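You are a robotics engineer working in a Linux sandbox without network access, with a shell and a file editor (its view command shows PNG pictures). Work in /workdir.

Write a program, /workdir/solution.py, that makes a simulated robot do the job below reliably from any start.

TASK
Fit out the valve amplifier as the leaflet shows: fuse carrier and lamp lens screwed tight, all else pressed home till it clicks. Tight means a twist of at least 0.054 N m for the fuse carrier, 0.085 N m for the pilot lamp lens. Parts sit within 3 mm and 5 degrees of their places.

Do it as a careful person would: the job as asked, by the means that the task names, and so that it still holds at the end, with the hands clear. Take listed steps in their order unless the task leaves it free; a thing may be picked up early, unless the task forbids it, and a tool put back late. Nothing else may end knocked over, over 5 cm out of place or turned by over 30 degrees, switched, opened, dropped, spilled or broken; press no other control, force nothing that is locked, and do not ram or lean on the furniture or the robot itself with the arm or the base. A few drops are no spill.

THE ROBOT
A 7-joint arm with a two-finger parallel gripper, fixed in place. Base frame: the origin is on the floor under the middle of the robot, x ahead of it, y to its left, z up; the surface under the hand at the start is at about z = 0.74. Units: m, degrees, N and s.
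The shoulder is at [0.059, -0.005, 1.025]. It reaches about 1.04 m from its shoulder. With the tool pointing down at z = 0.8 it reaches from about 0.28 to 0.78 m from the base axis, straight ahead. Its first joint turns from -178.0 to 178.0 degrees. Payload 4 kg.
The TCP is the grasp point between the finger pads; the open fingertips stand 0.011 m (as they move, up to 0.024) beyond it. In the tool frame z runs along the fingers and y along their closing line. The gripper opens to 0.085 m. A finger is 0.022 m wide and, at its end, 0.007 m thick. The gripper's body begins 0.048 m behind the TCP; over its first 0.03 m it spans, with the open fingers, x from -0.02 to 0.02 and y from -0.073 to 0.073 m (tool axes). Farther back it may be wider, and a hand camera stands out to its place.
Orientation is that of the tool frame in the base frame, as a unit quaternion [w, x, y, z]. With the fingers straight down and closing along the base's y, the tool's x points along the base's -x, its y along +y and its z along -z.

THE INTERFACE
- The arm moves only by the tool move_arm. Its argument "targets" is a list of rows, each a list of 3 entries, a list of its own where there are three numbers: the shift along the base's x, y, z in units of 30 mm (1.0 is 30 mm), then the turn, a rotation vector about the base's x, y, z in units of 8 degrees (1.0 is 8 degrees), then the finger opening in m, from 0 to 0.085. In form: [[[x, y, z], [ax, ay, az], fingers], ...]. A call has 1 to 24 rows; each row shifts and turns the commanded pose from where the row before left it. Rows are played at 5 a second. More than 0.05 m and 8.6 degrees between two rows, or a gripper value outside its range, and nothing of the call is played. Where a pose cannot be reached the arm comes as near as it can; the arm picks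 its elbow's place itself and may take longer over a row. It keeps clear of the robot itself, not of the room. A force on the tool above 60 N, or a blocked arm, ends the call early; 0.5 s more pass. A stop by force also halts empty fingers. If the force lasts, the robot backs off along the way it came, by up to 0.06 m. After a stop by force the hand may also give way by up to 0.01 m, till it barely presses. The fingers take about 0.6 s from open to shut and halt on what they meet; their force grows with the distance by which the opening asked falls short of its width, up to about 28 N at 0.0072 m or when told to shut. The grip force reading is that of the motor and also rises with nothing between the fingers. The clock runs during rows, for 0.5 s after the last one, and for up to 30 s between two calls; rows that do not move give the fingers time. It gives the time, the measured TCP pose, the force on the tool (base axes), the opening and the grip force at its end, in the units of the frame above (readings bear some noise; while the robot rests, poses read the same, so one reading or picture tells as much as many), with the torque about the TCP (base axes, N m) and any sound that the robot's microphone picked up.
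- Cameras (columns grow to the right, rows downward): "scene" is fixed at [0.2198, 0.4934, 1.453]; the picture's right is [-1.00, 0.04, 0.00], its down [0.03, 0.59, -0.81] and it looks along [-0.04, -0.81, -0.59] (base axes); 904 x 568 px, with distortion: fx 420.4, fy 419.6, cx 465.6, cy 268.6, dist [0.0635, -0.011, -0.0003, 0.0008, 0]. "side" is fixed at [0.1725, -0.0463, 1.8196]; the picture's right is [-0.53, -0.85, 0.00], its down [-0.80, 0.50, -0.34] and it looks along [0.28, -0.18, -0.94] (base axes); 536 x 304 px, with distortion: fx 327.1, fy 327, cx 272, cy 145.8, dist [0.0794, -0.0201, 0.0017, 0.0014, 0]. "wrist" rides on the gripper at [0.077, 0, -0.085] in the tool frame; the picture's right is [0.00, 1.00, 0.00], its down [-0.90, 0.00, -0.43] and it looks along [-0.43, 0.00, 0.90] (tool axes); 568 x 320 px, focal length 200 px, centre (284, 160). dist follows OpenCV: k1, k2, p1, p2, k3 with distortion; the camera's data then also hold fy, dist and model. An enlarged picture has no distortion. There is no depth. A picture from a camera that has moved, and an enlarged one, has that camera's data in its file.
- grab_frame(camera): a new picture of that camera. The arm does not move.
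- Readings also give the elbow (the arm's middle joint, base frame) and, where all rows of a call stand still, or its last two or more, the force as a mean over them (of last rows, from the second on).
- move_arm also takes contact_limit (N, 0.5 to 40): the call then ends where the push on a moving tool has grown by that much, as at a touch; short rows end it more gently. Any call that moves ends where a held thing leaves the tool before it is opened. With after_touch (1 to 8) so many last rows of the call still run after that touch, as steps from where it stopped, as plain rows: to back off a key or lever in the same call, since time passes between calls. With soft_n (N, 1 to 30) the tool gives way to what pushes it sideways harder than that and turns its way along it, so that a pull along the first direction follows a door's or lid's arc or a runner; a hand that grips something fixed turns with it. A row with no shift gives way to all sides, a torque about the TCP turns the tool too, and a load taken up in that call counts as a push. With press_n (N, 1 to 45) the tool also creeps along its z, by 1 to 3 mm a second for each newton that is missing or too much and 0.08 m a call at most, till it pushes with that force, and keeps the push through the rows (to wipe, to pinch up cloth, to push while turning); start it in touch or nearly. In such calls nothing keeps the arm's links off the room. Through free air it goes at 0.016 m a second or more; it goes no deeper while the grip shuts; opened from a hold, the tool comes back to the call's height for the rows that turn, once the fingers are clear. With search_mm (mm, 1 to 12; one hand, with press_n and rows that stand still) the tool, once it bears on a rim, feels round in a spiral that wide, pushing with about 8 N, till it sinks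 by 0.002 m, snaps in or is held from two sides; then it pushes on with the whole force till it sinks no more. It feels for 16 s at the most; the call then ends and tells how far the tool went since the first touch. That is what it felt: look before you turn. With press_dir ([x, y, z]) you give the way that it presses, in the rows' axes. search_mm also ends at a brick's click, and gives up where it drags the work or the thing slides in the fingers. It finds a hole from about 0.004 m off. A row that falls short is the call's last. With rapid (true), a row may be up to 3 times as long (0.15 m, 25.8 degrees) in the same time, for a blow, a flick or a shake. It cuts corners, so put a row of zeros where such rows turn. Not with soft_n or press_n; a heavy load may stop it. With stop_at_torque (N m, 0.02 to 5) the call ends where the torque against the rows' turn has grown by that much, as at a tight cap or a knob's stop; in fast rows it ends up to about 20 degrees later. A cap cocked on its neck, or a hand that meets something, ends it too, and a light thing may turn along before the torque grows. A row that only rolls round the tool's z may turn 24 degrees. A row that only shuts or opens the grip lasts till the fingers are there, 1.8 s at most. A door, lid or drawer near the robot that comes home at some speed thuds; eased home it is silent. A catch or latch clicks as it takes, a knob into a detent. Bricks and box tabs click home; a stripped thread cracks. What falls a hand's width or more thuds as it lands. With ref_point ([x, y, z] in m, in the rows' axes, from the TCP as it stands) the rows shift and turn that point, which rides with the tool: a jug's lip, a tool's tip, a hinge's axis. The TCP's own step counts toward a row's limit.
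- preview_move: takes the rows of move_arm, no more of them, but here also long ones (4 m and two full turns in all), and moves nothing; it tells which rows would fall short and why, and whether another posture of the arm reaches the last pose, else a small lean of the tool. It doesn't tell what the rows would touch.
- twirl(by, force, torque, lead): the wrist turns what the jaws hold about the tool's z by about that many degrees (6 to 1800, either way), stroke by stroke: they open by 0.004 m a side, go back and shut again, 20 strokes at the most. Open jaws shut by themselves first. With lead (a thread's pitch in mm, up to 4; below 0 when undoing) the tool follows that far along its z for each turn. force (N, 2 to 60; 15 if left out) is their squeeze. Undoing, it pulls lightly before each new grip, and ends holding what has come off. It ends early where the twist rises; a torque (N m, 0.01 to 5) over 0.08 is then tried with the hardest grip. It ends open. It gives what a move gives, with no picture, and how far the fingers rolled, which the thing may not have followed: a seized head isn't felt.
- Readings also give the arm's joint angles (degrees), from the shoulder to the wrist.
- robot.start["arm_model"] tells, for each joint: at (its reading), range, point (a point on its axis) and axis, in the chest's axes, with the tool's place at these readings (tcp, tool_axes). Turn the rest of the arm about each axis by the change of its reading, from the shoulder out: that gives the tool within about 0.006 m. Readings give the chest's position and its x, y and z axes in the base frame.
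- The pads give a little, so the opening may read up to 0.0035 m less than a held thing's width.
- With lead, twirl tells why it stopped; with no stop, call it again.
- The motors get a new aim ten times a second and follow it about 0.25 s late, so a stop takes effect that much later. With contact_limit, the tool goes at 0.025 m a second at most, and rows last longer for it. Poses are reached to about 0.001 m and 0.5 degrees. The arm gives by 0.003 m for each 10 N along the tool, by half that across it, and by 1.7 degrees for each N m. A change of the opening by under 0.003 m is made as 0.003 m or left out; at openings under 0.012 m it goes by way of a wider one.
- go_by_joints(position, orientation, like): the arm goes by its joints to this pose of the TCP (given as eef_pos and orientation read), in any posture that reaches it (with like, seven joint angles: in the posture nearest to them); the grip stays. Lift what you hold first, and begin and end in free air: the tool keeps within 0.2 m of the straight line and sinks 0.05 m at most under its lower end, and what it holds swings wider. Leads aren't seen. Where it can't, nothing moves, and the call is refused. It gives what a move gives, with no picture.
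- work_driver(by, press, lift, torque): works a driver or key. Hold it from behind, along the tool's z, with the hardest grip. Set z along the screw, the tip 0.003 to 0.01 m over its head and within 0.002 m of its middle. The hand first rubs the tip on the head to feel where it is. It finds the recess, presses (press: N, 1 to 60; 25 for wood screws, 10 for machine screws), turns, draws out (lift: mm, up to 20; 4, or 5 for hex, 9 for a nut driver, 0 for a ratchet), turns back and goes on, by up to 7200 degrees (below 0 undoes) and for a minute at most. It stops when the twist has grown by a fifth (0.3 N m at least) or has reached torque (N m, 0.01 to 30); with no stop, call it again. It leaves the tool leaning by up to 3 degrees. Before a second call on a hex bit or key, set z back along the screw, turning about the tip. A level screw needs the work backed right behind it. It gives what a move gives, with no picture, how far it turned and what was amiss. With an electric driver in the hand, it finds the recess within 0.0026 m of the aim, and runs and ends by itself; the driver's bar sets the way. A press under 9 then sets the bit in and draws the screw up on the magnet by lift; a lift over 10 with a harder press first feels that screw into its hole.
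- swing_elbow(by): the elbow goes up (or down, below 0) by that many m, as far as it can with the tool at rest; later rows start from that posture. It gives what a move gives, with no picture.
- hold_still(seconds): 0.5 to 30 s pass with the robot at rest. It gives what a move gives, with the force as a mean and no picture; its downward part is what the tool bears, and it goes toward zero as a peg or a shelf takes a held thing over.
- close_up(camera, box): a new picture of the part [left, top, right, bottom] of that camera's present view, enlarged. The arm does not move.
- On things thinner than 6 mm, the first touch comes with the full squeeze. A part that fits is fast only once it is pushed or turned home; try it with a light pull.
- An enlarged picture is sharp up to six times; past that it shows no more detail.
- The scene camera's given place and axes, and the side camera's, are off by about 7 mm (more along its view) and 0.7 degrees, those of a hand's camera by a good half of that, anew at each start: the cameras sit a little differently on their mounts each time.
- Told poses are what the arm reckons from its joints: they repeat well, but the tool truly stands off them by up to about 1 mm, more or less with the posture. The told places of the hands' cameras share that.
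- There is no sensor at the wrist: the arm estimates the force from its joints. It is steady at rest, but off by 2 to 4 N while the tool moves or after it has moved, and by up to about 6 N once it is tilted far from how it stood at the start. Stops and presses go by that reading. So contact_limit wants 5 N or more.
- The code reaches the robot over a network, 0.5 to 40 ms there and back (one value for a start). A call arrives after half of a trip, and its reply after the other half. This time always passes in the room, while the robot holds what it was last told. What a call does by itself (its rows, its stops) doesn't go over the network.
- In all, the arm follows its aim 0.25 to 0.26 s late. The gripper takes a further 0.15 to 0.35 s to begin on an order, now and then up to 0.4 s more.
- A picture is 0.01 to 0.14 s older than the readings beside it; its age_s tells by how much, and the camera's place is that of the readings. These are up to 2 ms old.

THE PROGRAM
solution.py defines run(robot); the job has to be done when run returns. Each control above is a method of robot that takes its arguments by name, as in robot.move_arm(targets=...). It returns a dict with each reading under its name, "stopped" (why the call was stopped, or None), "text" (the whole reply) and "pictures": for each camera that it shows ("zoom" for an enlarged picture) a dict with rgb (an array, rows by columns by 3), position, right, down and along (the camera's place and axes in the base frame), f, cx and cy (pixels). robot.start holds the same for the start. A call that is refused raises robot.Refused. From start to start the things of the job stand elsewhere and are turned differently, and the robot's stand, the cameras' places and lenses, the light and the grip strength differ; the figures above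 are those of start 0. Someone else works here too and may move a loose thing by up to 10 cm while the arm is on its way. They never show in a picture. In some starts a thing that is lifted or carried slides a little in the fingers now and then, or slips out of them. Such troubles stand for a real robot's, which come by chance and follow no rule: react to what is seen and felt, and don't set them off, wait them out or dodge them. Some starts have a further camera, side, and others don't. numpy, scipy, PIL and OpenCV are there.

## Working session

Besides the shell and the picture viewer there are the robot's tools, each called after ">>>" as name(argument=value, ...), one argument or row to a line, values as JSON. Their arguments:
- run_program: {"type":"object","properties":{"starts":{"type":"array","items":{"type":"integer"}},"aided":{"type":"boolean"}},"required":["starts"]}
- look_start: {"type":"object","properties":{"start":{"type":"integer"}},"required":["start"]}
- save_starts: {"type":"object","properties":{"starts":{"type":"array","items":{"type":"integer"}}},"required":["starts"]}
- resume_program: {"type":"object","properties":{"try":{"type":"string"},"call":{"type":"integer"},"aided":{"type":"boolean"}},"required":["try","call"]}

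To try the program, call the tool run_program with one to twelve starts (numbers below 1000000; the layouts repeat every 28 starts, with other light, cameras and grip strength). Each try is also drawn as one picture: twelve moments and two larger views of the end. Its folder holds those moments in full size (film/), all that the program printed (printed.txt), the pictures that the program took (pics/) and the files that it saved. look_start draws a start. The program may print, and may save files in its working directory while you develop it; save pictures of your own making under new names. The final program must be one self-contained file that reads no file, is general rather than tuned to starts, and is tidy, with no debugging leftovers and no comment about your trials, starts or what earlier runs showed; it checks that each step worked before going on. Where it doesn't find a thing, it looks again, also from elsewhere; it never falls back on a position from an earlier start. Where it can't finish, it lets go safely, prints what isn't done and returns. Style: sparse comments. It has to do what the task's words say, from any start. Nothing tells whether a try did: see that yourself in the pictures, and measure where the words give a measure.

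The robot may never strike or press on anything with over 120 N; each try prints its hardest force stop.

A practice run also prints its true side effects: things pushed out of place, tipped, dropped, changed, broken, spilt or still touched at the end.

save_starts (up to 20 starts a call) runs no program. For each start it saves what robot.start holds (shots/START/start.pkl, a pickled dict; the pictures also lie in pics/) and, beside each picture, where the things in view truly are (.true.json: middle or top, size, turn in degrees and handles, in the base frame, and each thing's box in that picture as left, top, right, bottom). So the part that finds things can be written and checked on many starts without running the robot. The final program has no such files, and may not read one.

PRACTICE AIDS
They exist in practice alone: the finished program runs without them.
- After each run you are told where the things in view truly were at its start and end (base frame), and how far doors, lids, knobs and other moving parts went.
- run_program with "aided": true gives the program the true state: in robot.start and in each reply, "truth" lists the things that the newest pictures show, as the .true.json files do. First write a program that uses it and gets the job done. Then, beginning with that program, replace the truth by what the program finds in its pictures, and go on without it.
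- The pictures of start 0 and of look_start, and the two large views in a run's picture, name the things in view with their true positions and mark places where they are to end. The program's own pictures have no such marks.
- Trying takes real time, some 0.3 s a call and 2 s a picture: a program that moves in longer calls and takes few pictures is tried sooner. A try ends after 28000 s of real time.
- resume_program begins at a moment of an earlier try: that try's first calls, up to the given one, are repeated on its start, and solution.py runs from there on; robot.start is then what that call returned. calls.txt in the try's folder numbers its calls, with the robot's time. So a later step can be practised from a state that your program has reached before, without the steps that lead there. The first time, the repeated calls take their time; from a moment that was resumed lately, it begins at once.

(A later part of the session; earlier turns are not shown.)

```bash
cd /workdir; cat src/c_arm.py src/c_world.py src/d_move.py src/d_eyes.py
```

```text
# ---------------------------------------------------------------- arm

UPPER_ARM, FOREARM, WRIST_TO_TCP = 0.4208, 0.3144, 0.3095
JOINT_LOW = np.array([-175, -126, -175, 2, -175, -117, -175])
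JOINT_HIGH = np.array([175, 126, 175, 145, 175, 117, 175])
JOINT_MARGIN = np.array([15, 10, 10, 12, 12, 6, 12])
FLANGE = np.diag([-1.0, -1.0, 1.0])
FULL_OPEN = 0.085


class Kinematics:
    """The arm as a shoulder, an elbow and a wrist, in the bench frame."""

    def __init__(self, shoulder, yaw):
        self.shoulder = shoulder
        self.base = turn(UP, yaw)

    def forward(self, q):
        r = self.base @ turn(UP, q[..., 0]) @ turn(EY, q[..., 1]) @ turn(UP, -q[..., 2])
        p = self.shoulder + UPPER_ARM * r[..., 2]
        r = r @ turn(EY, q[..., 3])
        p = p + FOREARM * r[..., 2]
        r = r @ turn(UP, -q[..., 4]) @ turn(EY, q[..., 5]) @ turn(UP, -q[..., 6]) @ FLANGE
        return p + WRIST_TO_TCP * r[..., 2], r

    def elbow(self, q):
        return self.shoulder + UPPER_ARM * (self.base @ turn(UP, q[..., 0]) @ turn(EY, q[..., 1]))[..., 2]

    def inverse(self, p, r, swivel=0.0):
        """Joint angles for poses, and by how many degrees they keep inside the usable range."""
        w = (p - WRIST_TO_TCP * r[..., 2] - self.shoulder) @ self.base
        r = self.base.T @ r
        d = np.linalg.norm(w, axis=-1)
        bend = (d ** 2 - UPPER_ARM ** 2 - FOREARM ** 2) / (2 * UPPER_ARM * FOREARM)
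        q4 = np.arccos(np.clip(bend, -1, 1))
        lift = np.arctan2(FOREARM * np.sin(q4), UPPER_ARM + FOREARM * np.cos(q4))
        q2 = np.degrees(np.arccos(w[..., 2] / d) - lift)
        upper = turn(w, np.full(d.shape, swivel)) @ turn(UP, bearing(w)) @ turn(EY, q2)
        side = np.where(q2 < 0, -1.0, 1.0)
        q1 = np.arctan2(side * upper[..., 1, 2], side * upper[..., 0, 2])
        q2 = side * np.arccos(np.clip(upper[..., 2, 2], -1, 1))
        q3 = -np.arctan2(side * upper[..., 2, 1], -side * upper[..., 2, 0])
        hand = np.swapaxes(upper @ turn(EY, np.degrees(q4)), -1, -2) @ r @ FLANGE
        side = np.where(hand[..., 0, 2] < -0.2 * np.abs(hand[..., 1, 2]), -1.0, 1.0)
        q5 = -np.arctan2(side * hand[..., 1, 2], side * hand[..., 0, 2])
        q6 = side * np.arccos(np.clip(hand[..., 2, 2], -1, 1))
        q7 = -np.arctan2(side * hand[..., 2, 1], -side * hand[..., 2, 0])
        q = np.degrees(np.stack([q1, q2, q3, q4, q5, q6, q7], -1))
        room = (np.minimum(q - JOINT_LOW, JOINT_HIGH - q) - JOINT_MARGIN).min(-1)
        return q, room - 100 * np.maximum(bend - 1, 0)

    def room(self, p, r):
        return self.inverse(p, r)[1]


class Arm:
    """The robot's controls, with poses in the bench frame."""

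    def __init__(self, robot):
        self.robot = robot
        self.reading = robot.start
        self.opening = FULL_OPEN
        self.set_bench(np.zeros(3), 0.0)

    def set_bench(self, origin, yaw):
        self.origin, self.yaw, self.axes = np.asarray(origin, float), yaw, turn(UP, yaw)
        start = self.robot.start
        points = np.array(start["arm_model"]["point"])
        shoulder = np.array(start["chest position"]) + [points[0, 0], points[0, 1], points[1, 2]]
        self.kin = Kinematics((shoulder - self.origin) @ self.axes, -yaw)

    @property
    def p(self):
        return (np.array(self.reading["eef_pos"]) - self.origin) @ self.axes

    @property
    def r(self):
        return self.axes.T @ Rotation.from_quat(np.roll(self.reading["orientation"], -1)).as_matrix()

    @property
    def q(self):
        return np.array(self.reading["joint angles"])

    @property
    def force(self):
        return np.array(self.reading.get("mean force", self.reading["force"])) @ self.axes

    @property
    def width(self):
        return self.reading["width"]

    def call(self, name, **arguments):
        self.reading = getattr(self.robot, name)(**arguments)
        return self.reading

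    def row(self, shift=(0, 0, 0), spin=(0, 0, 0)):
        return [(self.axes @ shift / 0.03).tolist(), (self.axes @ spin / 8).tolist(), float(self.opening)]

    def play(self, rows, **options):
        for i in range(0, len(rows), 24):
            reply = self.call("move_arm", targets=rows[i:i + 24], **options)
            if reply["stopped"] or "out of reach" in reply["text"]:
                break
        return reply

    def follow(self, poses, step=0.045, rest=1, **options):
        """Goes through the poses in straight pieces, easing in and out."""
        ps = np.array([self.p] + [p for p, _ in poses])
        rs = np.array([self.r] + [r for _, r in poses])
        spins = rotvec(rs[1:] @ np.swapaxes(rs[:-1], 1, 2))
        cost = np.maximum(np.linalg.norm(np.diff(ps, axis=0), axis=1) / step, np.linalg.norm(spins, axis=1) / 8.2)
        marks = np.r_[0, np.cumsum(cost + 1e-9)]
        paces = np.r_[0.5, np.ones(int(marks[-1])), 0.5] if marks[-1] > 0.5 else np.ones(1)
        rows, p, r = [], ps[0], rs[0]
        for s in np.cumsum(paces) / paces.sum() * marks[-1]:
            i = min(np.searchsorted(marks, s) - 1, len(cost) - 1)
            t = (s - marks[i]) / (marks[i + 1] - marks[i])
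            p_next = ps[i] + t * (ps[i + 1] - ps[i])
            r_next = Rotation.from_rotvec(np.radians(t * spins[i])).as_matrix() @ rs[i]
            rows.append(self.row(p_next - p, rotvec(r_next @ r.T)))
            p, r = p_next, r_next
        return self.play(rows + [self.row()] * rest, **options)

    def line(self, p, r=None, **options):
        return self.follow([(p, self.r if r is None else r)], **options)

    def shift(self, by, **options):
        return self.line(self.p + by, **options)

    def fingers(self, opening):
        self.opening = opening
        return self.play([self.row()])

    def by_joints(self, p, r):
        quaternion = np.roll(Rotation.from_matrix(self.axes @ r).as_quat(), 1)
        return self.call("go_by_joints", position=(self.origin + self.axes @ p).tolist(),
                         orientation=quaternion.tolist(), like=self.kin.inverse(p, r)[0].tolist())


# ---------------------------------------------------------------- what is in the way


def tip_reach(opening):
    """How far the fingertips stand beyond the TCP."""
    return np.sqrt(0.0575 ** 2 - (0.037 - (0.0854 - opening) / 2) ** 2) - 0.033


@functools.lru_cache(maxsize=None)
def hand_balls(opening):
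    """The hand as balls (x, y, z, radius) in the tool frame."""
    h, t = opening / 2 / MM, tip_reach(opening) / MM
    knuckle = np.interp(h, [0, 10, 42.7], [58, 61, 64.4]), np.interp(h, [0, 10, 42.7], [-67.5, -71, -90])
    finger = [(x, h + 3.5, t - z, 3.5) for x in (-7.5, 0, 7.5) for z in (3.5, 9, 15, 21, 27, 34)]
    finger += [(x, h + y, t - 0.5, 0.5) for x in (-10.5, 0, 10.5) for y in (0.5, 6.5)]
    finger += [(x, h + 9, t - z, 5) for x in (-3, 3) for z in (11, 19, 27, 35)]
    finger += [(x, h + y, t - 49.5, 8) for x in (-7.5, 7.5) for y in (9, 17, 25)]
    finger += [(x, y, z, 8) for x in (-7, 7) for y, z in np.linspace((h + 26, t - 50), knuckle, 4)[1:]]
    finger += [(x, y, z, 7) for x in (-12.5, 12.5) for y, z in np.linspace((h + 8, t - 47), (13, -78), 4)[:3]]
    finger += [(x, 10, -59, 10) for x in (-9, 9)] + [(0, 24, -84, 20), (0, 46, -88, 15)]
    finger += [(60, 24, -150, 26), (82, 14, -102, 24)]
    body = [(0, 0, -110, 39), (0, 0, -135, 40), (-42, 0, -100, 19), (-42, 0, -116, 19), (52, 0, -112, 20)]
    body += [(0, 0, -z, 49) for z in (165, 200, 240, 275, 310)]
    return np.array(finger + [(x, -y, z, r) for x, y, z, r in finger] + body) * MM


class World:
    """Boxes and cylinders, with the distance to them."""

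    def __init__(self):
        self.boxes = {}
        for name, ranges in BLOCKS.items():
            low, high = np.reshape(ranges, (3, 2)).T * MM
            self.boxes[name] = (low + high) / 2, (high - low) / 2, np.eye(3)
        self.boxes["leaflet"] = np.array([0.015, 0.348, 0.810]), np.array([0.28, 0.175, 0.1]), turn(EX, 53.5)
        self.posts = [(x, -0.072, 0.004, 0.815) for x in DIALS[:, 0]]
        self.posts += [(x, -0.012, 0.0125, 0.820) for x in (-0.118, -0.066, -0.014)]
        self.posts += [(0.046, -0.008, 0.016, 0.8083), (0.112, -0.008, 0.016, 0.8083), (0.066, 0.066, 0.016, 0.8083),
                       (0.124, -0.072, 0.0085, 0.809), (0.122, 0.066, 0.0095, 0.809)]
        self.parts = []
        self.heaps = []

    def distance(self, points, reach=0.08, without=(), bare=None, loose=True):
        """Distance from points to all that lies within reach of them; bare is a socket to leave out."""
        flat = points.reshape(-1, 3).astype(np.float32)
        low, high = flat.min(0), flat.max(0)
        nearest = np.full(len(flat), reach, np.float32)
        for name, (middle, half, axes) in self.boxes.items():
            span = np.abs(axes) @ half + reach
            if name not in without and (middle - span < high).all() and (middle + span > low).all():
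                d = np.abs((flat - middle.astype(np.float32)) @ axes.astype(np.float32)) - half.astype(np.float32)
                outside = np.maximum(d, 0)
                depth = np.minimum(np.maximum(np.maximum(d[:, 0], d[:, 1]), d[:, 2]), 0)
                nearest = np.minimum(nearest, np.sqrt(np.einsum("ij,ij->i", outside, outside)) + depth)
        drums = [(np.array([x, y, DECK]), UP, top - DECK, radius) for x, y, radius, top in self.posts
                 if bare is None or np.hypot(x - bare[0], y - bare[1]) > 0.01]
        if loose:
            drums += [drum for part in self.parts if part not in without for drum in part.drums()] + self.heaps
        for middle, axis, half, radius in drums:
            span = np.hypot(half, radius) + reach
            if (middle - span < high).all() and (middle + span > low).all():
                local = flat - middle.astype(np.float32)
                square = np.einsum("ij,ij->i", local, local)
                near = np.flatnonzero(square < span ** 2)
                along = local[near] @ axis
                a, b = np.abs(along) - half, np.sqrt(np.maximum(square[near] - along ** 2, 0)) - radius
                d = np.hypot(np.maximum(a, 0), np.maximum(b, 0)) + np.minimum(np.maximum(a, b), 0)
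                nearest[near] = np.minimum(nearest[near], d)
        return nearest.reshape(points.shape[:-1])

    def clearance(self, p, r, balls, **options):
        """The least gap between the balls, riding with the tool, and the world, for each pose."""
        points = p[..., None, :] + balls[:, :3] @ np.swapaxes(r, -1, -2)
        return (self.distance(points, **options) - balls[:, 3]).min(-1)


# ---------------------------------------------------------------- getting about

BERTH = 0.022


class Mover:
    """Takes the hand and its load from pose to pose, clear of the world."""

    def __init__(self, arm, world):
        self.arm, self.world = arm, world
        self.load = None

    def balls(self):
        hand = hand_balls(round(float(np.clip(self.arm.width, 0, FULL_OPEN)), 3))
        if self.load is None:
            return hand
        skin = self.load.skin(0.008)
        return np.vstack([hand, np.c_[skin, np.zeros(len(skin))]])

    def gaps(self, p, r, q):
        wrist = p - WRIST_TO_TCP * r[..., 2]
        forearm = np.linspace(wrist, self.arm.kin.elbow(q), 6, axis=-2)
        return np.minimum(self.world.clearance(p, r, self.balls()), self.world.distance(forearm).min(-1) - 0.05)

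    def stations(self, p, r, q):
        """Poses over this one that a straight move reaches freely, with their joint angles."""
        kin = self.arm.kin
        inward = unit((kin.shoulder - p) * [1, 1, 0])
        found = [(0.0, p, q)]
        for lift in (0.03, 0.06, 0.10, 0.15, 0.21):
            for pull in (0, 0.35, 0.8, -0.5):
                line = np.linspace(p, p + lift * (UP + pull * inward), 9)
                rs = np.broadcast_to(r, (9, 3, 3))
                qs, room = kin.inverse(line, rs)
                if room[-1] < min(0, room[0]) or np.abs(np.diff(qs, axis=0)).max() > 45:
                    continue
                gaps = self.gaps(line, rs, qs)
                if gaps.min() >= min(gaps[0], BERTH) - 1.5 * MM:
                    found.append((lift * np.hypot(1, pull), line[-1], q + qs[-1] - qs[0]))
                    break
        return found

    def sweep(self, corners):
        qs = np.vstack([np.linspace(a, b, int(np.abs(b - a).max() / 2.5) + 3) for a, b in itertools.pairwise(corners)])
        return (*self.arm.kin.forward(qs), qs)

    def route(self, p, r):
        arm, kin = self.arm, self.arm.kin
        rises, drops = self.stations(arm.p, arm.r, arm.q), self.stations(p, r, kin.inverse(p, r)[0])
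        pairs = sorted(itertools.product(rises, drops), key=lambda pair: pair[0][0] + pair[1][0])
        for arch in (0, 0.08, 0.2):
            for (_, p0, q0), (_, p1, q1) in pairs:
                corners = [q0, q1]
                if arch:
                    turned = kin.forward((q0 + q1) / 2)[1]
                    middle, room = kin.inverse((p0 + p1) / 2 + arch * UP, turned)
                    if room < 0:
                        continue
                    corners.insert(1, middle)
                ps, rs, qs = self.sweep(corners)
                if self.gaps(ps[::3], rs[::3], qs[::3]).min() >= BERTH and self.gaps(ps, rs, qs).min() >= BERTH:
                    ps += np.linspace(p0 - ps[0], p1 - ps[-1], len(ps))
                    return [(p0, arm.r), *zip(ps[1:-1], rs[1:-1]), (p1, r), (p, r)]
        return None

    def travel(self, p, r, rest=1, must=True):
        arm = self.arm
        self.settle_elbow()
        path = self.route(p, r)
        if path is None and must:
            raise Trouble("no free way")
        return path and arm.follow(path, rest=rest)

    def settle_elbow(self):
        if abs(self.arm.q[2]) > 20:
            self.arm.call("swing_elbow", by=0.15)


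# ---------------------------------------------------------------- cameras


class View:
    """A picture with its camera's place and axes in the bench frame."""

    def __init__(self, picture, arm, mount=None):
        self.picture, self.rgb = picture, picture["rgb"]
        self.focal = np.array([picture["f"], picture.get("fy", picture["f"])])
        self.centre = np.array([picture["cx"], picture["cy"]]) - 0.5
        self.dist = picture.get("dist")
        self.on_hand = mount is not None
        self.place(arm.origin, arm.axes, np.zeros(6) if mount is None else mount)

    def place(self, origin, bench_axes, mount):
        u, _, v = np.linalg.svd(np.array([self.picture[k] for k in ("right", "down", "along")]).T)
        told = u @ v
        self.at = (self.picture["position"] + told @ mount[:3] - origin) @ bench_axes
        self.axes = bench_axes.T @ told @ Rotation.from_rotvec(mount[3:]).as_matrix()
        return self

    def project(self, points):
        local = (points - self.at) @ self.axes
        xy = local[..., :2] / np.maximum(local[..., 2:], 1e-3)
        if self.dist is not None:
            k1, k2, p1, p2, k3 = self.dist
            x, y = xy[..., 0], xy[..., 1]
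            rr = np.minimum(x * x + y * y, 3.0)
            gain = 1 + rr * (k1 + rr * (k2 + rr * k3))
            xy = np.stack([x * gain + 2 * p1 * x * y + p2 * (rr + 2 * x * x),
                           y * gain + p1 * (rr + 2 * y * y) + 2 * p2 * x * y], -1)
        return xy * self.focal + self.centre

    def rays(self, pixels):
        xy = (np.asarray(pixels, float) - self.centre) / self.focal
        if self.dist is not None:
            xy = cv2.undistortPoints(xy.reshape(-1, 1, 2), np.eye(3), np.asarray(self.dist)).reshape(xy.shape)
        return np.concatenate([xy, np.ones(xy.shape[:-1] + (1,))], -1) @ self.axes.T

    def on_level(self, pixels, z):
        rays = self.rays(pixels)
        return self.at + rays * (z - self.at[2]) / np.minimum(rays[..., 2:], -1e-3)

    def inside(self, pixels, border=0):
        h, w = self.rgb.shape[:2]
        u, v = pixels[..., 0], pixels[..., 1]
        return (u >= border) & (u <= w - 1 - border) & (v >= border) & (v <= h - 1 - border)

    def flatten(self, image, middle, half, step):
        """The picture as a map of the level plane through middle; rows run along y."""
        xs, ys = (np.arange(-round(h / step), round(h / step) + 1) * step for h in half)
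        grid = np.stack([*np.meshgrid(xs, ys), np.zeros((len(ys), len(xs)))], -1) + middle
        uv = self.project(grid).astype(np.float32)
        return cv2.remap(image, uv[..., 0], uv[..., 1], cv2.INTER_LINEAR), self.inside(uv)


class Eyes:
    """Takes pictures, and knows how the hand camera truly sits."""

    def __init__(self, mover):
        self.mover, self.arm = mover, mover.arm
        arm = self.arm
        self.mount = np.zeros(6)
        self.wide = arm.robot.start["pictures"]["wrist"]
        self.size = np.array(self.wide["rgb"].shape[1::-1])
        self.told = View(self.wide, arm, self.mount)
        self.told = (self.told.at - arm.p) @ arm.r, arm.r.T @ self.told.axes

    @property
    def in_tool(self):
        at, axes = self.told
        return at + axes @ self.mount[:3], axes @ Rotation.from_rotvec(self.mount[3:]).as_matrix()

    def pose_for(self, point, distance, azimuth, lean, above=0.0, aside=0.0):
        """A tool pose that shows the point so many degrees above and beside the picture's middle."""
        at, axes = self.in_tool
        r = hand_axes(azimuth, lean)
        sight = unit(np.stack([np.tan(np.radians(aside)), -np.tan(np.radians(above)), np.ones_like(above)], -1))
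        offset = at + np.asarray(distance)[..., None] * sight @ axes.T
        return point - (r @ offset[..., None])[..., 0], r

    def go_and_see(self, point, toward, distance, span):
        """A picture of the point from as near to the direction toward as the arm can come."""
        arm, mover = self.arm, self.mover
        wide = span > 0.6 * distance
        grid = np.meshgrid([1, 1.25, 1.6], np.arange(-30, 211, 15), np.arange(-30, 71, 10),
                           [16] if wide else [8, 22], [0] if wide else [-25, 0, 25])
        far, azimuth, lean, above, aside = (g.ravel().astype(float) for g in grid)
        p, r = self.pose_for(point, far * distance, azimuth, lean, above, aside)
        q, room = arm.kin.inverse(p, r)
        eye = p + r @ self.in_tool[0]
        cost = (angle_between(eye - point, toward) + 25 * (far - 1) + 0.1 * np.abs(aside)
                + 0.06 * np.abs(q - arm.q).max(-1) + 0.04 * np.abs(q[:, 4:] * [1, 0, 1]).max(-1))
        order = [i for i in np.argsort(cost) if room[i] > 0][:150]
        for i in np.array(order, int)[mover.gaps(p[order], r[order], q[order]) > BERTH + 5 * MM][:8]:
            if mover.travel(p[i], r[i], rest=2, must=False):
                return self.wrist(point, span)
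        raise Trouble("no place to look from")

    def wrist(self, point=None, span=None):
        """A picture from the hand; with a point, enlarged so that it shows a ball of that span there."""
        arm = self.arm
        if point is None:
            picture = arm.robot.grab_frame(camera="wrist")["pictures"]["wrist"]
        else:
            at, axes = self.in_tool
            local = ((point - arm.p) @ arm.r - at) @ axes
            focal = self.wide["f"]
            stretch = np.linalg.norm(local) / local[2]
            zoom = np.clip(self.size[1] * local[2] / (focal * span * stretch), 1.01, 6)
            half = self.size / 2 / zoom
            middle = np.clip(local[:2] / local[2] * focal + self.size / 2, half, self.size - half)
            box = np.r_[middle - half, middle + half]
            picture = arm.robot.close_up(camera="wrist", box=box.tolist())["pictures"]["zoom"]
        view = View(picture, arm, self.mount)
        view.hand = arm.p, arm.r, arm.width
        return view

    def fixed(self, camera):
        return View(self.arm.robot.grab_frame(camera=camera)["pictures"][camera], self.arm)
```

```bash
cd /workdir; cat src/e_calib.py src/f_colour.py
```

```text
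# ---------------------------------------------------------------- finding the chassis


CALIBRATION_VIEWS = ((-0.02, -0.07, 90, 30, 0.28), (-0.18, -0.03, 60, 40, 0.30), (0.12, -0.09, -10, -10, 0.23),
                     (0.10, -0.08, 120, -10, 0.24), (0.21, -0.10, 130, 45, 0.30), (0.03, -0.17, 170, 45, 0.28),
                     (-0.24, -0.14, 190, -10, 0.23))


def redness(rgb):
    rgb = rgb.astype(np.float32) + 4
    r, g, b = np.moveaxis(rgb, -1, 0)
    return (r > 1.3 * g) & (r - g > 15) & (np.abs(g - b) < 0.33 * (r - g))


def greenness(rgb):
    r, g, b = np.moveaxis(rgb.astype(np.float32) + 4, -1, 0)
    return (g > 1.12 * r) & (g > 1.02 * b)


def woodiness(rgb):
    r, g, b = np.moveaxis(rgb.astype(np.float32) + 4, -1, 0)
    return (r > 1.05 * g) & (r < 1.5 * g) & (g > 1.18 * b) & (r > 70)


def rough_bench(views, shoulder):
    """Middle and turn of the red chassis on its wooden board; the views are in the base frame."""
    step, middle = 0.005, np.array([shoulder[0] + 0.3, shoulder[1], 0])
    red, wood = 0, 0
    for view in views:
        half = (0.7, 0.9)
        red = red + view.flatten(redness(view.rgb).astype(np.float32), middle + UP * DECK, half, step)[0]
        wood = wood + view.flatten(woodiness(view.rgb).astype(np.float32), middle + UP * BOARD, half, step)[0]
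    grid = np.stack(np.meshgrid(*[np.arange(-90, 91) * step] * 2), -1)
    best = (0, None, None)
    for yaw in range(-90, 90, 2):
        x, y = np.abs(grid @ turn(UP, yaw)[:2, :2]).transpose(2, 0, 1)
        top = (x < DECK_HALF[0]) & (y < DECK_HALF[1])
        rim = (x < DECK_HALF[0] + 0.03) & (y < DECK_HALF[1] + 0.03) & ~top
        board = (x > 0.23) & (x < 0.41) & (y < 0.12)
        score = (cv2.filter2D(red, -1, (top - 0.5 * rim).astype(np.float32) / top.sum(), borderType=0)
                 + cv2.filter2D(wood, -1, 0.4 * board.astype(np.float32) / board.sum(), borderType=0))
        j, i = np.unravel_index(score.argmax(), score.shape)
        if score[j, i] > best[0]:
            best = score[j, i], middle + np.array([i - score.shape[1] // 2, j - score.shape[0] // 2, 0]) * step, yaw
    score, origin, yaw = best
    if score < 0.35:
        return None
    return origin, yaw if heading(yaw + 90) @ (origin - shoulder) > 0 else wrap(yaw + 180)


def dial_pattern(step):
    x, y = np.meshgrid(*[np.arange(-round(0.02 / step), round(0.02 / step) + 1) * step] * 2)
    pattern = np.zeros(x.shape, np.float32)
    for a in np.radians(np.linspace(-45, 225, 11)):
        along, across = x * np.cos(a) + y * np.sin(a) - 0.0154, y * np.cos(a) - x * np.sin(a)
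        pattern += np.exp(-(along / 0.0019) ** 4 - (across / 0.0007) ** 2)
    return pattern, (np.abs(np.hypot(x, y) - 0.0155) < 0.0035).astype(np.float32)


def fine_marks(view, middle, half, step):
    """Thin bright marks on the plane through middle."""
    flat, seen = view.flatten(view.rgb[..., 1].astype(np.float32), middle, half, step)
    size = int(0.003 / step) | 1
    flat = cv2.GaussianBlur(flat, (0, 0), 0.8)
    return np.minimum(cv2.morphologyEx(flat, cv2.MORPH_TOPHAT, np.ones((size, size), np.uint8)), 90) * seen


def peak(score):
    j, i = np.unravel_index(score.argmax(), score.shape)
    spot = np.array([i, j], float)
    if 0 < i < score.shape[1] - 1 and 0 < j < score.shape[0] - 1:
        for k, (a, b, c) in enumerate((score[j, i - 1:i + 2], score[j - 1:j + 2, i])):
            spot[k] += (a - c) / (2 * (a - 2 * b + c) - 1e-9)
    return spot - (np.array(score.shape[::-1]) - 1) / 2, score[j, i]


def find_dials(view, reach):
    """Pairs of a dial's place and its pixel, for the dials that the view shows whole."""
    step, found = 0.0002, []
    pattern, ring = dial_pattern(step)
    for dial in DIALS:
        if not view.inside(view.project(dial + 0.018 * heading(np.arange(0, 360, 45)))).all():
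            continue
        marks = fine_marks(view, dial, (0.02 + reach,) * 2, step)
        spot, score = peak(np.nan_to_num(cv2.matchTemplate(marks, pattern, cv2.TM_CCOEFF_NORMED, mask=ring),
                                         posinf=0, neginf=0))
        if score > 0.7:
            found.append((dial, view.project(dial + np.r_[spot * step, 0])))
    return found


def fit_mount(arm, eyes, sightings):
    """Fits the bench frame and the hand camera's mount to the dials seen; gives the misfit."""
    def misfit(x):
        errors = [x[4:7] / 0.005 * 0.1, x[7:] / 0.007 * 0.1, [x[2] / 0.001 * 0.1]]
        for view, dials in sightings:
            view.place(x[:3], turn(UP, np.degrees(x[3])), x[4:])
            errors += [(view.on_level(pixel, DECK) - dial)[:2] / MM for dial, pixel in dials]
        return np.concatenate(errors)

    fit = least_squares(misfit, np.r_[arm.origin, np.radians(arm.yaw), eyes.mount], x_scale=0.001,
                        loss="soft_l1", f_scale=0.3)
    arm.set_bench(fit.x[:3], np.degrees(fit.x[3]))
    eyes.mount = fit.x[4:]
    return np.sqrt(np.mean(misfit(fit.x)[7:] ** 2)) * MM


def locate_bench(arm, eyes):
    """Finds the chassis, then calibrates the hand camera on its dials."""
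    def look_from_above(origin, yaw):
        arm.set_bench(origin, yaw)
        pose = eyes.pose_for(np.array([0, -0.03, DECK]), 0.36, 90, 25, above=8)
        arm.by_joints(*pose)
        arm.call("hold_still", seconds=0.5)
        arm.set_bench(np.zeros(3), 0.0)
        return eyes.wrist()

    views = [View(picture, arm) for picture in arm.robot.start["pictures"].values()]
    for attempt in range(5):
        arm.set_bench(np.zeros(3), 0.0)
        guess = rough_bench(views, arm.kin.shoulder)
        if guess is None:
            side = (0, 45, -45, 0, 0)[attempt]
            guess = arm.kin.shoulder * [1, 1, 0] + 0.55 * heading(side), side - 90
        above = look_from_above(*guess)
        views += [above, eyes.fixed("scene")]
        guess = rough_bench([above], arm.kin.shoulder)
        if guess is None:
            continue
        arm.set_bench(*guess)
        if calibrate(arm, eyes):
            return
    raise Trouble("the chassis was not found")


def calibrate(arm, eyes):
    sightings, eyes.mount = [], np.zeros(6)
    for x, y, azimuth, lean, distance in CALIBRATION_VIEWS:
        pose = eyes.pose_for(np.array([x, y, DECK]), distance, azimuth, lean, above=12)
        if arm.kin.room(*pose) < -4 or not eyes.mover.travel(*pose, rest=3, must=False):
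            print("SKIP", x, y, arm.kin.inverse(*pose))
            continue
        for middle in (DIALS[:3].mean(0), DIALS[2:].mean(0)):
            view = eyes.wrist(middle, 0.10 if azimuth == 90 else 0.13)
            sightings.append((view, find_dials(view, 0.02)))
        if sum(len(dials) for _, dials in sightings) < 3:
            return False
        error = fit_mount(arm, eyes, sightings)
    print('dials', [len(d) for _, d in sightings], error)
    return sum(len(dials) for _, dials in sightings) >= 16 and error < 0.5 * MM


# ---------------------------------------------------------------- telling parts from what is behind them

MAT, WOOD, RED = 1, 2, 3
SURFACES = {"table": MAT, "board": WOOD, "rack": WOOD, "handle block": WOOD, "bulb block": WOOD, "chassis": RED}
PLAIN_LIGHT = {MAT: (4.15, 4.40, 4.165), WOOD: (5.09, 4.92, 4.56)}  # log of red, green and blue


def step_up(x, middle, width):
    return np.clip((x - middle) / width + 0.5, 0, 1)


def backdrop(view, world):
    """Which fixed surface each pixel would show, and how far off it is."""
    h, w = view.rgb.shape[:2]
    rays = view.rays(np.stack(np.meshgrid(np.arange(0.5, w, 2), np.arange(0.5, h, 2)), -1)).astype(np.float32)
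    depth, surface = np.full(rays.shape[:2], 3, np.float32), np.zeros(rays.shape[:2], np.uint8)
    for name, (middle, half, axes) in world.boxes.items():
        eye, slope = (view.at - middle) @ axes, 1 / (rays @ axes.astype(np.float32) + 1e-9)
        a, b = slope * (-half - eye).astype(np.float32), slope * (half - eye).astype(np.float32)
        near, far = cv2.split(np.minimum(a, b)), cv2.split(np.maximum(a, b))
        near, far = functools.reduce(np.maximum, near), functools.reduce(np.minimum, far)
        hit = (near < far) & (near > 0) & (near < depth)
        depth[hit], surface[hit] = near[hit], SURFACES.get(name, 0)
    return [cv2.resize(image, (w, h), interpolation=cv2.INTER_NEAREST) for image in (surface, depth)]


def hand_mask(view):
    p, r, width = view.hand
    balls = hand_balls(round(float(np.clip(width, 0, FULL_OPEN)), 3))
    points = p + balls[:, :3] @ r.T
    depth = (points - view.at) @ view.axes[:, 2]
    mask = np.zeros(view.rgb.shape[:2], np.uint8)
    for pixel, radius, z in zip(view.project(points), balls[:, 3], depth):
        if z > 0.035 and radius < 0.012:
            cv2.circle(mask, np.round(pixel).astype(int), int((radius + 0.002) * 1.15 * view.focal[0] / z), 1, -1)
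    return mask > 0


def log_colour(view):
    return np.log(cv2.GaussianBlur(view.rgb.astype(np.float32), (0, 0), 0.9) + 3)


def colour_cast(views, world):
    offsets = []
    for view in views:
        surface, colour = backdrop(view, world)[0], log_colour(view)
        offsets += [np.median(colour[surface == kind], 0) - plain for kind, plain in PLAIN_LIGHT.items()
                    if (surface == kind).mean() > 0.08]
    return np.median(offsets, 0).astype(np.float32)


def sort_pixels(view, world, cast):
    """Maps of how much each pixel looks like a loose thing and like each finish."""
    r, g, b = cv2.split(log_colour(view) - cast)
    warm, blue = r - g, b - g
    surface, view.depth = backdrop(view, world)
    looks = {MAT: step_up(-warm, 0.13, 0.09) * step_up(-blue, 0.10, 0.10) * step_up(g, 2.9, 0.6),
             WOOD: step_up(-blue - 0.1 * np.maximum(4.6 - g, 0), 0.26, 0.1) * step_up(warm, 0.08, 0.08)
             * step_up(-warm, -0.38, 0.1) * step_up(blue, -0.97, 0.2) * step_up(g, 3.2, 0.5),
             RED: step_up(warm, 0.28, 0.15) * step_up(blue + np.maximum(3.9 - g, 0), -0.45, 0.15)}
    slack = np.ones((2 * int(0.003 * view.focal[0] / np.median(view.depth)) + 1,) * 2, np.uint8)
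    bare = np.max([looks[kind] * cv2.dilate((surface == kind).astype(np.uint8), slack) for kind in looks], 0)
    loose = 1 - bare
    grey = step_up(-np.hypot(warm - 0.02, blue + 0.08), -0.32, 0.15)
    dark = np.maximum(step_up(-g, -4.35, 0.5) * grey, step_up(-np.maximum(r, b), -3.5, 0.4))
    pale = step_up(g, 4.3, 0.6) * grey
    orange = step_up(warm, 0.3, 0.12) * step_up(-blue, 0.4, 0.2) * (1 - dark)
    _, patches, stats, _ = cv2.connectedComponentsWithStats((orange * loose > 0.3).astype(np.uint8))
    cloth = stats[:, cv2.CC_STAT_AREA] * (np.median(view.depth) / view.focal[0]) ** 2 > 0.05 ** 2
    orange[cloth[patches]] = 0
    view.hidden = hand_mask(view)
    known = (cv2.erode((surface > 0).astype(np.uint8), slack) > 0) & ~view.hidden
    view.room = (view.depth + np.float32(0.003)) * known
    view.maps = np.dstack([loose, dark * loose, pale * loose, orange * loose]).astype(np.float32)
    return view
```

```bash
cd /workdir; cat src/g_fit.py src/h_survey.py
```

```text
# ---------------------------------------------------------------- fitting a part's shape to pictures


@functools.lru_cache(maxsize=None)
def samples(kind, count=260):
    """Points spread over a part and over a halo round it, with normals, in the part's frame."""
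    edges = np.r_[0, np.cumsum(kind.sides)]
    fine = np.linspace(0, edges[-1], 2000, endpoint=False)
    area = np.cumsum(np.interp(fine, edges, kind.radii))
    s = np.interp((np.arange(count) + 0.5) / count * area[-1], area, fine)
    side = np.searchsorted(edges, s) - 1
    finishes = np.array(kind.finishes)[side]
    radius = np.interp(s, edges, kind.radii) * np.where(finishes == "glass", 0.5, 1)
    around = heading(np.arange(count) * 137.508)
    points = radius[:, None] * around + np.interp(s, edges, kind.heights)[:, None] * UP
    normals = kind.normals[side, :1] * around + kind.normals[side, 1:] * UP

    corners = np.c_[kind.radii, kind.heights]
    slopes = np.radians(np.r_[np.linspace(-85, -15, 30), np.zeros(60), np.linspace(15, 85, 30)])
    outward = np.c_[np.cos(slopes), np.sin(slopes)]
    base = corners[(outward @ corners.T).argmax(1)]
    base[30:90, 1] = np.linspace(0, kind.length, 60)
    base[30:90, 0] = np.max([kind.radius_at(base[30:90, 1] + d * MM) for d in (-2, 0, 2)], 0)
    base += 2.5 * MM * outward
    halo = base[:, :1] * around[:120] + base[:, 1:] * UP
    halo_normals = outward[:, :1] * around[:120] + outward[:, 1:] * UP
    return (np.c_[np.vstack([points, halo]), np.ones(count + 120)].T.astype(np.float32),
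            np.vstack([normals, halo_normals]).T.astype(np.float32),
            np.array([FINISHES[name] for name in finishes], np.float32), finishes == kind.mark)


def region_score(kind, middle, axis, views):
    """How well the colours in the views agree with the part at each of these poses, from -1 to 1."""
    points, normals, finish, marked = samples(kind)
    n = len(finish)
    frame, foot = frame_along(axis), middle - axis * kind.length / 2
    rising = frame[:, 2].astype(np.float32) @ normals[:, :n]
    total, weight, mark, mark_weight = np.zeros((4, len(middle)))
    for view in views:
        some = np.flatnonzero(view.inside(view.project(middle), -5))
        if not len(some):
            continue
        lens = np.array([[view.focal[0], 0, view.centre[0]], [0, view.focal[1], view.centre[1]], [0, 0, 1]])
        pose = np.concatenate([frame[some], (foot[some] - view.at)[..., None]], -1)
        u, v, z = np.moveaxis((lens @ view.axes.T @ pose).astype(np.float32) @ points, 1, 0)
        u, v = u / z, v / z
        seen = cv2.remap(view.room, u, v, cv2.INTER_NEAREST) > z
        maps = cv2.remap(view.maps, u, v, cv2.INTER_LINEAR)
        sight = unit(view.at - middle[some]).astype(np.float32)
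        facing = (sight[:, None] @ frame[some].astype(np.float32))[:, 0] @ normals
        area = np.maximum(facing[:, :n], 0)
        mirrors_ground = 2 * area * rising[some] < sight[:, 2:] - 0.25
        area *= 1 - finish[:, 5] * mirrors_ground
        rim = np.maximum(1 - np.abs(facing[:, n:]) / 0.35, 0) * seen[:, n:]
        area *= seen[:, :n] / (area.sum(1, keepdims=True) + 1e-6)
        value = area * (finish[:, 0] + np.einsum("hnc,nc->hn", maps[:, :n], finish[:, 1:5]))
        share = area.sum(1)
        total[some] += value.sum(1) - 0.8 * share * (rim * maps[:, n:, 0]).sum(1) / (rim.sum(1) + 0.5)
        weight[some] += np.sqrt(share)
        mark[some] += value @ marked
        mark_weight[some] += area @ marked
    return 0.7 * total / np.maximum(weight + 0.3, 2.0) + 0.3 * mark / (mark_weight + 0.4 * marked.mean())


def rest_gaps(kind, middle, axis, world):
    """How far the part at each pose hovers over the bench, and how far it sinks into it."""
    heights, radii = kind.heights[1:-1], kind.radii[1:-1]
    heights, radii = np.r_[heights, kind.length / 2], np.r_[radii, kind.radius_at(kind.length / 2)]
    down = unit(axis * axis[:, 2:] - UP + 1e-4 * EX)
    rings = np.stack([down, -down, np.cross(axis, down), np.cross(down, axis)], 1)
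    points = (middle[:, None, None] + (heights - kind.length / 2)[:, None, None] * axis[:, None, None]
              + radii[:, None, None] * rings[:, None])
    gaps = world.distance(points, reach=0.02, loose=False).min(-1)
    foot, lowest = middle - axis * kind.length / 2, gaps.min(1)
    for holder_kind, hole in HOLDERS:
        if holder_kind is kind:
            held = (np.linalg.norm(foot[:, :2] - hole[:2], axis=1) < 0.005) & (axis[:, 2] > 0.95)
            lowest[held] = foot[held, 2] - hole[2]
    return np.maximum(lowest, 0), np.maximum(-lowest, 0)


def climb(score, middle, axis, shift, tilt, rounds, tries=24):
    """Improves several poses at once by trying others near them."""
    chance = np.random.default_rng(0)
    rows = np.arange(len(middle))
    for k in range(rounds):
        scale = 0.2 ** (k / (rounds - 1)) * chance.choice([0, 0.5, 1, 1], (len(middle), tries, 2))
        scale[:, 0] = 0
        middles = middle[:, None] + shift * scale[..., :1] * chance.normal(size=(len(middle), tries, 3))
        axes = unit(axis[:, None] + np.radians(tilt) * scale[..., 1:] * chance.normal(size=middles.shape))
        scores = score(middles.reshape(-1, 3), axes.reshape(-1, 3)).reshape(-1, tries)
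        best = scores.argmax(1)
        middle, axis, scores = middles[rows, best], axes[rows, best], scores[rows, best]
    return middle, axis, scores


def resting_score(kind, views, world):
    def score(middle, axis):
        hover, sink = rest_gaps(kind, middle, axis, world)
        misfit = np.clip(hover / MM - 1, 0, 8) * 0.025 + np.maximum(sink / MM - 1, 0) * 0.04
        return region_score(kind, middle, axis, views) - misfit
    return score


def visible_edges(part, view, spacing):
    """Points and tangents of the part's contour and rims as the view sees them."""
    kind, frame = part.kind, frame_along(part.axis)
    eye = (view.at - part.foot) @ frame
    points, tangents = [], []
    for i, (radial, axial) in enumerate(kind.normals):
        if radial > 0.3 and kind.finishes[i] != "pins":
            count = max(1, round(kind.sides[i] / spacing))
            t = (np.arange(count) + 0.5) / count
            r, h = (x[i] + t * (x[i + 1] - x[i]) for x in (kind.radii, kind.heights))
            cosine = (r - axial * (eye[2] - h) / radial) / max(np.hypot(*eye[:2]), 1e-6)
            r, h, cosine = (x[np.abs(cosine) < 1] for x in (r, h, cosine))
            for sign in (-1, 1):
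                out = heading(bearing(eye) + sign * np.degrees(np.arccos(cosine)))
                points.append(r[:, None] * out + h[:, None] * UP)
                tangents.append(radial * UP - axial * out)
    rims = [(h * MM, r * MM, None) for h, r in kind.rings]
    rims += [(kind.heights[i], kind.radii[i], i) for i in range(1, len(kind.sides))]
    for h, r, i in rims:
        count = round(2 * np.pi * r / spacing)
        out = heading(np.arange(count) * 360 / count)
        ring = r * out + h * UP
        sight = unit(eye - ring)
        if i is None:
            shown = np.arange(count) % 2 == 0
        else:
            before, after = ((sight * (radial * out + axial * UP)).sum(1) for radial, axial in kind.normals[i - 1:i + 1])
            sharp = kind.normals[i - 1] @ kind.normals[i] < 0.75 or kind.finishes[i - 1] != kind.finishes[i]
            shown = (np.maximum(before, after) > 0) & (sharp | (np.minimum(before, after) < 0))
            shown &= not kind.finishes[i - 1] == kind.finishes[i] == "pins"
        points.append(ring[shown])
        tangents.append(np.cross(UP, out)[shown])
    points, tangents = np.vstack(points), np.vstack(tangents)
    path = points[:, None] + unit(eye - points)[:, None] * np.arange(0.002, kind.length, 0.002)[:, None]
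    side = np.clip(np.searchsorted(kind.heights, path[..., 2]) - 1, 0, len(kind.sides) - 1)
    solid = np.array([{"glass": 0.5, "pins": 0.4}.get(name, 1.0) for name in kind.finishes])[side]
    within = np.hypot(path[..., 0], path[..., 1]) < solid * kind.radius_at(path[..., 2]) - 0.4 * MM
    free = ~(within & (path[..., 2] > 0) & (path[..., 2] < kind.length - MM)).any(1)
    return part.foot + points[free] @ frame.T, tangents[free] @ frame.T


def edge_profiles(part, view, moves, offsets, others):
    """For each edge point, the edge strength across it, and how far each move shifts it that way."""
    points, tangents = visible_edges(part, view, 0.0016)
    pixels = view.project(points)
    depth = (points - view.at) @ view.axes[:, 2]
    shown = view.inside(pixels, 4)
    column, row = np.round(pixels[shown]).astype(int).T
    shown[shown] = (view.depth[row, column] > depth[shown] - 0.004) & ~view.hidden[row, column]
    if others is not None and shown.any():
        path = points[:, None] + unit(view.at - points)[:, None] * np.arange(0.004, 0.1, 0.005)[:, None]
        shown &= others.distance(path, reach=0.005, without=[part, *others.boxes]).min(1) > -MM
    if shown.sum() < 5:
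        return np.zeros((0, len(offsets))), np.zeros((0, len(moves)))
    points, tangents, pixels = points[shown], tangents[shown], pixels[shown]
    scale = (view.focal[0] / depth[shown])[:, None]
    along = unit(view.project(points + 1e-4 * tangents) - pixels)
    across = along[:, ::-1] * [1, -1]
    image = cv2.GaussianBlur(np.sqrt(view.rgb.astype(np.float32) + 2), (0, 0), 0.9)
    strip = 0
    for step in np.linspace(-0.6, 0.6, 5) * MM:
        grid = (pixels + step * scale * along)[:, None] + offsets[:, None] * (scale * across)[:, None]
        strip = strip + cv2.remap(image, *cv2.split(grid.astype(np.float32)), cv2.INTER_CUBIC,
                                  borderMode=cv2.BORDER_REPLICATE) / 5
    slope = np.gradient(strip, axis=1) / ((offsets[1] - offsets[0]) * scale[..., None])
    strength = np.linalg.norm(slope, axis=-1) + np.linalg.norm(slope - slope.mean(-1, keepdims=True), axis=-1)
    strength /= ndimage.maximum_filter1d(strength, 15, axis=1) + 0.25
    shifts = [view.project(points + 1e-3 * (shift + np.cross(spin, points - part.middle))) - pixels
              for shift, spin in moves]
    return strength, np.stack([(d * across).sum(1) for d in shifts], 1) / scale * 1e3


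def snap_to_edges(part, views, shifts=np.eye(3), spins=None, reach=2.0, others=None):
    """Moves the part, along the given shifts and about the given axes, till its edges lie on those seen."""
    chance = np.random.default_rng(0)
    offsets = np.arange(-60, 61) * 0.1 * MM
    lever = max(part.kind.length * 0.4, part.kind.radius)
    for spread in (reach / 2, 0.25):
        axes = frame_along(part.axis).T[:2] if spins is None else spins
        moves = [(shift * MM, np.zeros(3)) for shift in shifts] + [(np.zeros(3), a * MM / lever) for a in axes]
        strength, effect = map(np.vstack, zip(*[edge_profiles(part, v, moves, offsets, others) for v in views]))
        if len(strength) < 12:
            return 0.0
        best, rows = np.zeros(len(moves)), np.arange(len(strength))
        for size in np.geomspace(spread, 0.04, 12):
            smooth = ndimage.gaussian_filter1d(strength, max(size * 3, 0.5), axis=1)
            trials = best + size * chance.normal(size=(400, len(moves)))
            place = np.clip((trials @ effect.T - offsets[0]) / (offsets[1] - offsets[0]) + 0.5, 0, len(offsets) - 1)
            scores = smooth[rows, place.astype(int)].mean(1)
            best = trials[np.argsort(-scores)[:12]].mean(0)
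        shift, spin = np.tensordot(best, np.array(moves), 1)
        middle, part.axis = part.middle + shift, Rotation.from_rotvec(spin).apply(part.axis)
        part.foot = middle - part.axis * part.kind.length / 2
    return scores.max() - strength.mean()


SURVEY = ((0.36, 0.03, ((180, 35), (-90, 5), (-70, 45))),
          (0.33, -0.19, ((0, 35), (90, 25), (180, 40), (-90, 35))),
          (0.0, -0.21, ((0, 30), (-90, 30), (180, 30))),
          (-0.33, -0.19, ((0, 40), (90, 25), (-90, 35), (180, 35))),
          (-0.40, 0.05, ((-100, 45), (-60, 5), (0, 40))),
          (-0.19, 0.04, ((0, 0), (-90, 30))),
          (0.08, 0.03, ((0, 0),)))


CELL = 0.003
FIELD_LOW, FIELD_CELLS = np.array([-0.64, -0.41, TABLE + 0.002]), (440, 235, 50)
DIRECTIONS = np.vstack([slant(np.arange(count) * 360 / count, np.full(count, tilt)) for tilt, count in
                        ((0, 1), (22, 8), (45, 12), (68, 18), (90, 30), (112, 18), (135, 10), (180, 1))])


def carve(views, world):
    """Cells that look loose from all sides, and their mean maps."""
    nx, ny, nz = FIELD_CELLS
    votes, counts = np.zeros((2, nz, ny, nx), np.uint16)
    for view in views:
        h, w = view.room.shape
        fall = view.rays(np.stack(np.meshgrid(np.arange(w), np.arange(h)), -1))[..., 2]
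        lowest = np.where((view.room > 0) & (fall < 0), (view.at[2] + fall * view.room - FIELD_LOW[2]) / CELL, 255)
        image = np.dstack([view.maps[..., 0] * 255, lowest.clip(0, 255)]).astype(np.uint8)
        lens = np.array([[view.focal[0], 0, view.centre[0]], [0, view.focal[1], view.centre[1]], [0, 0, 1]])
        for k in range(nz):
            plane = lens @ view.axes.T @ np.c_[CELL * EX, CELL * EY, FIELD_LOW + k * CELL * UP - view.at]
            loose, floor = cv2.split(cv2.warpPerspective(image, plane, (nx, ny), borderValue=(0, 255),
                                                         flags=cv2.INTER_NEAREST | cv2.WARP_INVERSE_MAP))
            seen = (floor <= k) & (plane[2, 0] * np.arange(nx) + plane[2, 1] * np.arange(ny)[:, None] > -plane[2, 2])
            votes[k] += loose * seen
            counts[k] += seen
    cells = np.argwhere((counts >= 2) & (votes > 165 * counts))[:, ::-1]
    cells = cells[world.distance(FIELD_LOW + CELL * cells, reach=0.005) > MM]
    points = FIELD_LOW + CELL * cells
    maps, count = np.zeros((len(cells), 4)), np.full((len(cells), 1), 0.3)
    for view in views:
        pixels, depth = view.project(points), (points - view.at) @ view.axes[:, 2]
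        seen = np.flatnonzero(view.inside(pixels) & (depth > 0))
        column, row = np.round(pixels[seen]).astype(int).T
        shown = view.room[row, column] > depth[seen]
        maps[seen[shown]] += view.maps[row, column][shown]
        count[seen[shown]] += 1
    return cells, maps / count


def spread_out(middle, axis, scores, apart, count):
    """The best poses that differ in place or direction."""
    order, chosen = np.argsort(-scores), []
    while len(order) and len(chosen) < count:
        i = order[0]
        chosen.append(i)
        order = order[(np.linalg.norm(middle[order] - middle[i], axis=1) > apart) | (axis[order] @ axis[i] < 0.85)]
    return middle[chosen], axis[chosen]


def candidates(kind, cells, maps, views, world, count):
    """Likely poses of a kind of part, best first."""
    volume = np.zeros(FIELD_CELLS, np.int32)
    volume[tuple(cells.T)] = np.arange(1, len(cells) + 1)
    heights = np.linspace(max(kind.peg * 0.6, 0.003), kind.length - 0.003, 7)
    finish = np.array([FINISHES[kind.finishes[i - 1]] for i in np.searchsorted(kind.heights, heights)])
    value = np.vstack([np.zeros(4), maps]) @ finish[:, 1:5].T + finish[:, 0]
    anchor = 6 if kind is SHIELD else 5
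    seeds = cells[(value[1:, anchor] > 0.1) & (cells.sum(1) % 2 == 0)]
    seeds = seeds[::len(seeds) // 12000 + 1]
    if not len(seeds):
        return []
    scores = 0
    for k, height in enumerate(heights):
        at = seeds[:, None] + np.round(DIRECTIONS * (height - heights[anchor]) / CELL).astype(int)
        scores = scores + value[volume.ravel()[np.ravel_multi_index(at.T, FIELD_CELLS, mode="clip").T], k]
    scores[:, 0] += 1.5
    best = np.argsort(-scores, 1)[:, :4]
    axis = DIRECTIONS[best].reshape(-1, 3)
    middle = np.repeat(FIELD_LOW + CELL * seeds, 4, 0) + axis * (kind.length / 2 - heights[anchor])
    hover, sink = rest_gaps(kind, middle, axis, world)
    scores = np.take_along_axis(scores, best, 1).ravel() - 0.4 * (hover + 2 * sink) / MM
    middle, axis = spread_out(middle, axis, scores, 0.006, 900)
    middle, axis = np.vstack([middle, middle]), np.vstack([axis, -axis])
    holes = np.reshape([hole + UP * kind.length / 2 for other, hole in HOLDERS if other is kind], (-1, 3))
    middle, axis = np.vstack([middle, holes]), np.vstack([axis, np.tile(UP, (len(holes), 1))])
    score = resting_score(kind, views, world)
    middle, axis = spread_out(middle, axis, score(middle, axis), 0.012, 14 + 8 * count)
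    middle, axis, scores = climb(score, middle, axis, 0.003, 12, 5, tries=14)
    middle, axis = spread_out(middle, axis, scores, 0.012, 4 + 4 * count)
    middle, axis, scores = climb(score, middle, axis, 0.002, 8, 8)
    return [Part(kind, m - a * kind.length / 2, a, s) for m, a, s in zip(middle, axis, scores)]


def overlap(a, b):
    """How deep two parts lie in each other."""
    heights = [np.linspace(0.12, 0.88, 9) * part.kind.length for part in (a, b)]
    radii = [np.minimum(part.kind.radius_at(h), np.minimum(h, part.kind.length - h)) for part, h in zip((a, b), heights)]
    apart = np.linalg.norm(a.at(heights[0])[:, None] - b.at(heights[1]), axis=-1)
    return (radii[0][:, None] + radii[1] - apart).max()


def find_parts(views, world, wanted):
    """The wanted parts that the views show, and the heaps of cloth."""
    cells, maps = carve(views, world)
    cloth = maps[:, 0] - maps[:, 1:].sum(1) > 0.6
    heaps, cells, maps = FIELD_LOW + CELL * cells[cloth], cells[~cloth], maps[~cloth]
    found, missing, options = [], list(wanted), []
    for kinds in ((RECTIFIER, POWER, SHIELD), (SMALL, LENS), (FUSE, BULB, CREAM_KNOB, BLACK_KNOB)):
        free = ~np.any([part.holds(FIELD_LOW + CELL * cells, 0.003) for part in found] or [cells[:, 0] < 0], 0)
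        parts = [part for kind in kinds if kind in wanted
                 for part in candidates(kind, cells[free], maps[free], views, world, wanted.count(kind))]
        options += parts
        for part in sorted(parts, key=lambda part: -part.score):
            if part.score > 0.25 and part.kind in missing and all(overlap(part, other) < 0.005 for other in found):
                found.append(part)
                missing.remove(part.kind)
    return found, options, heaps
```

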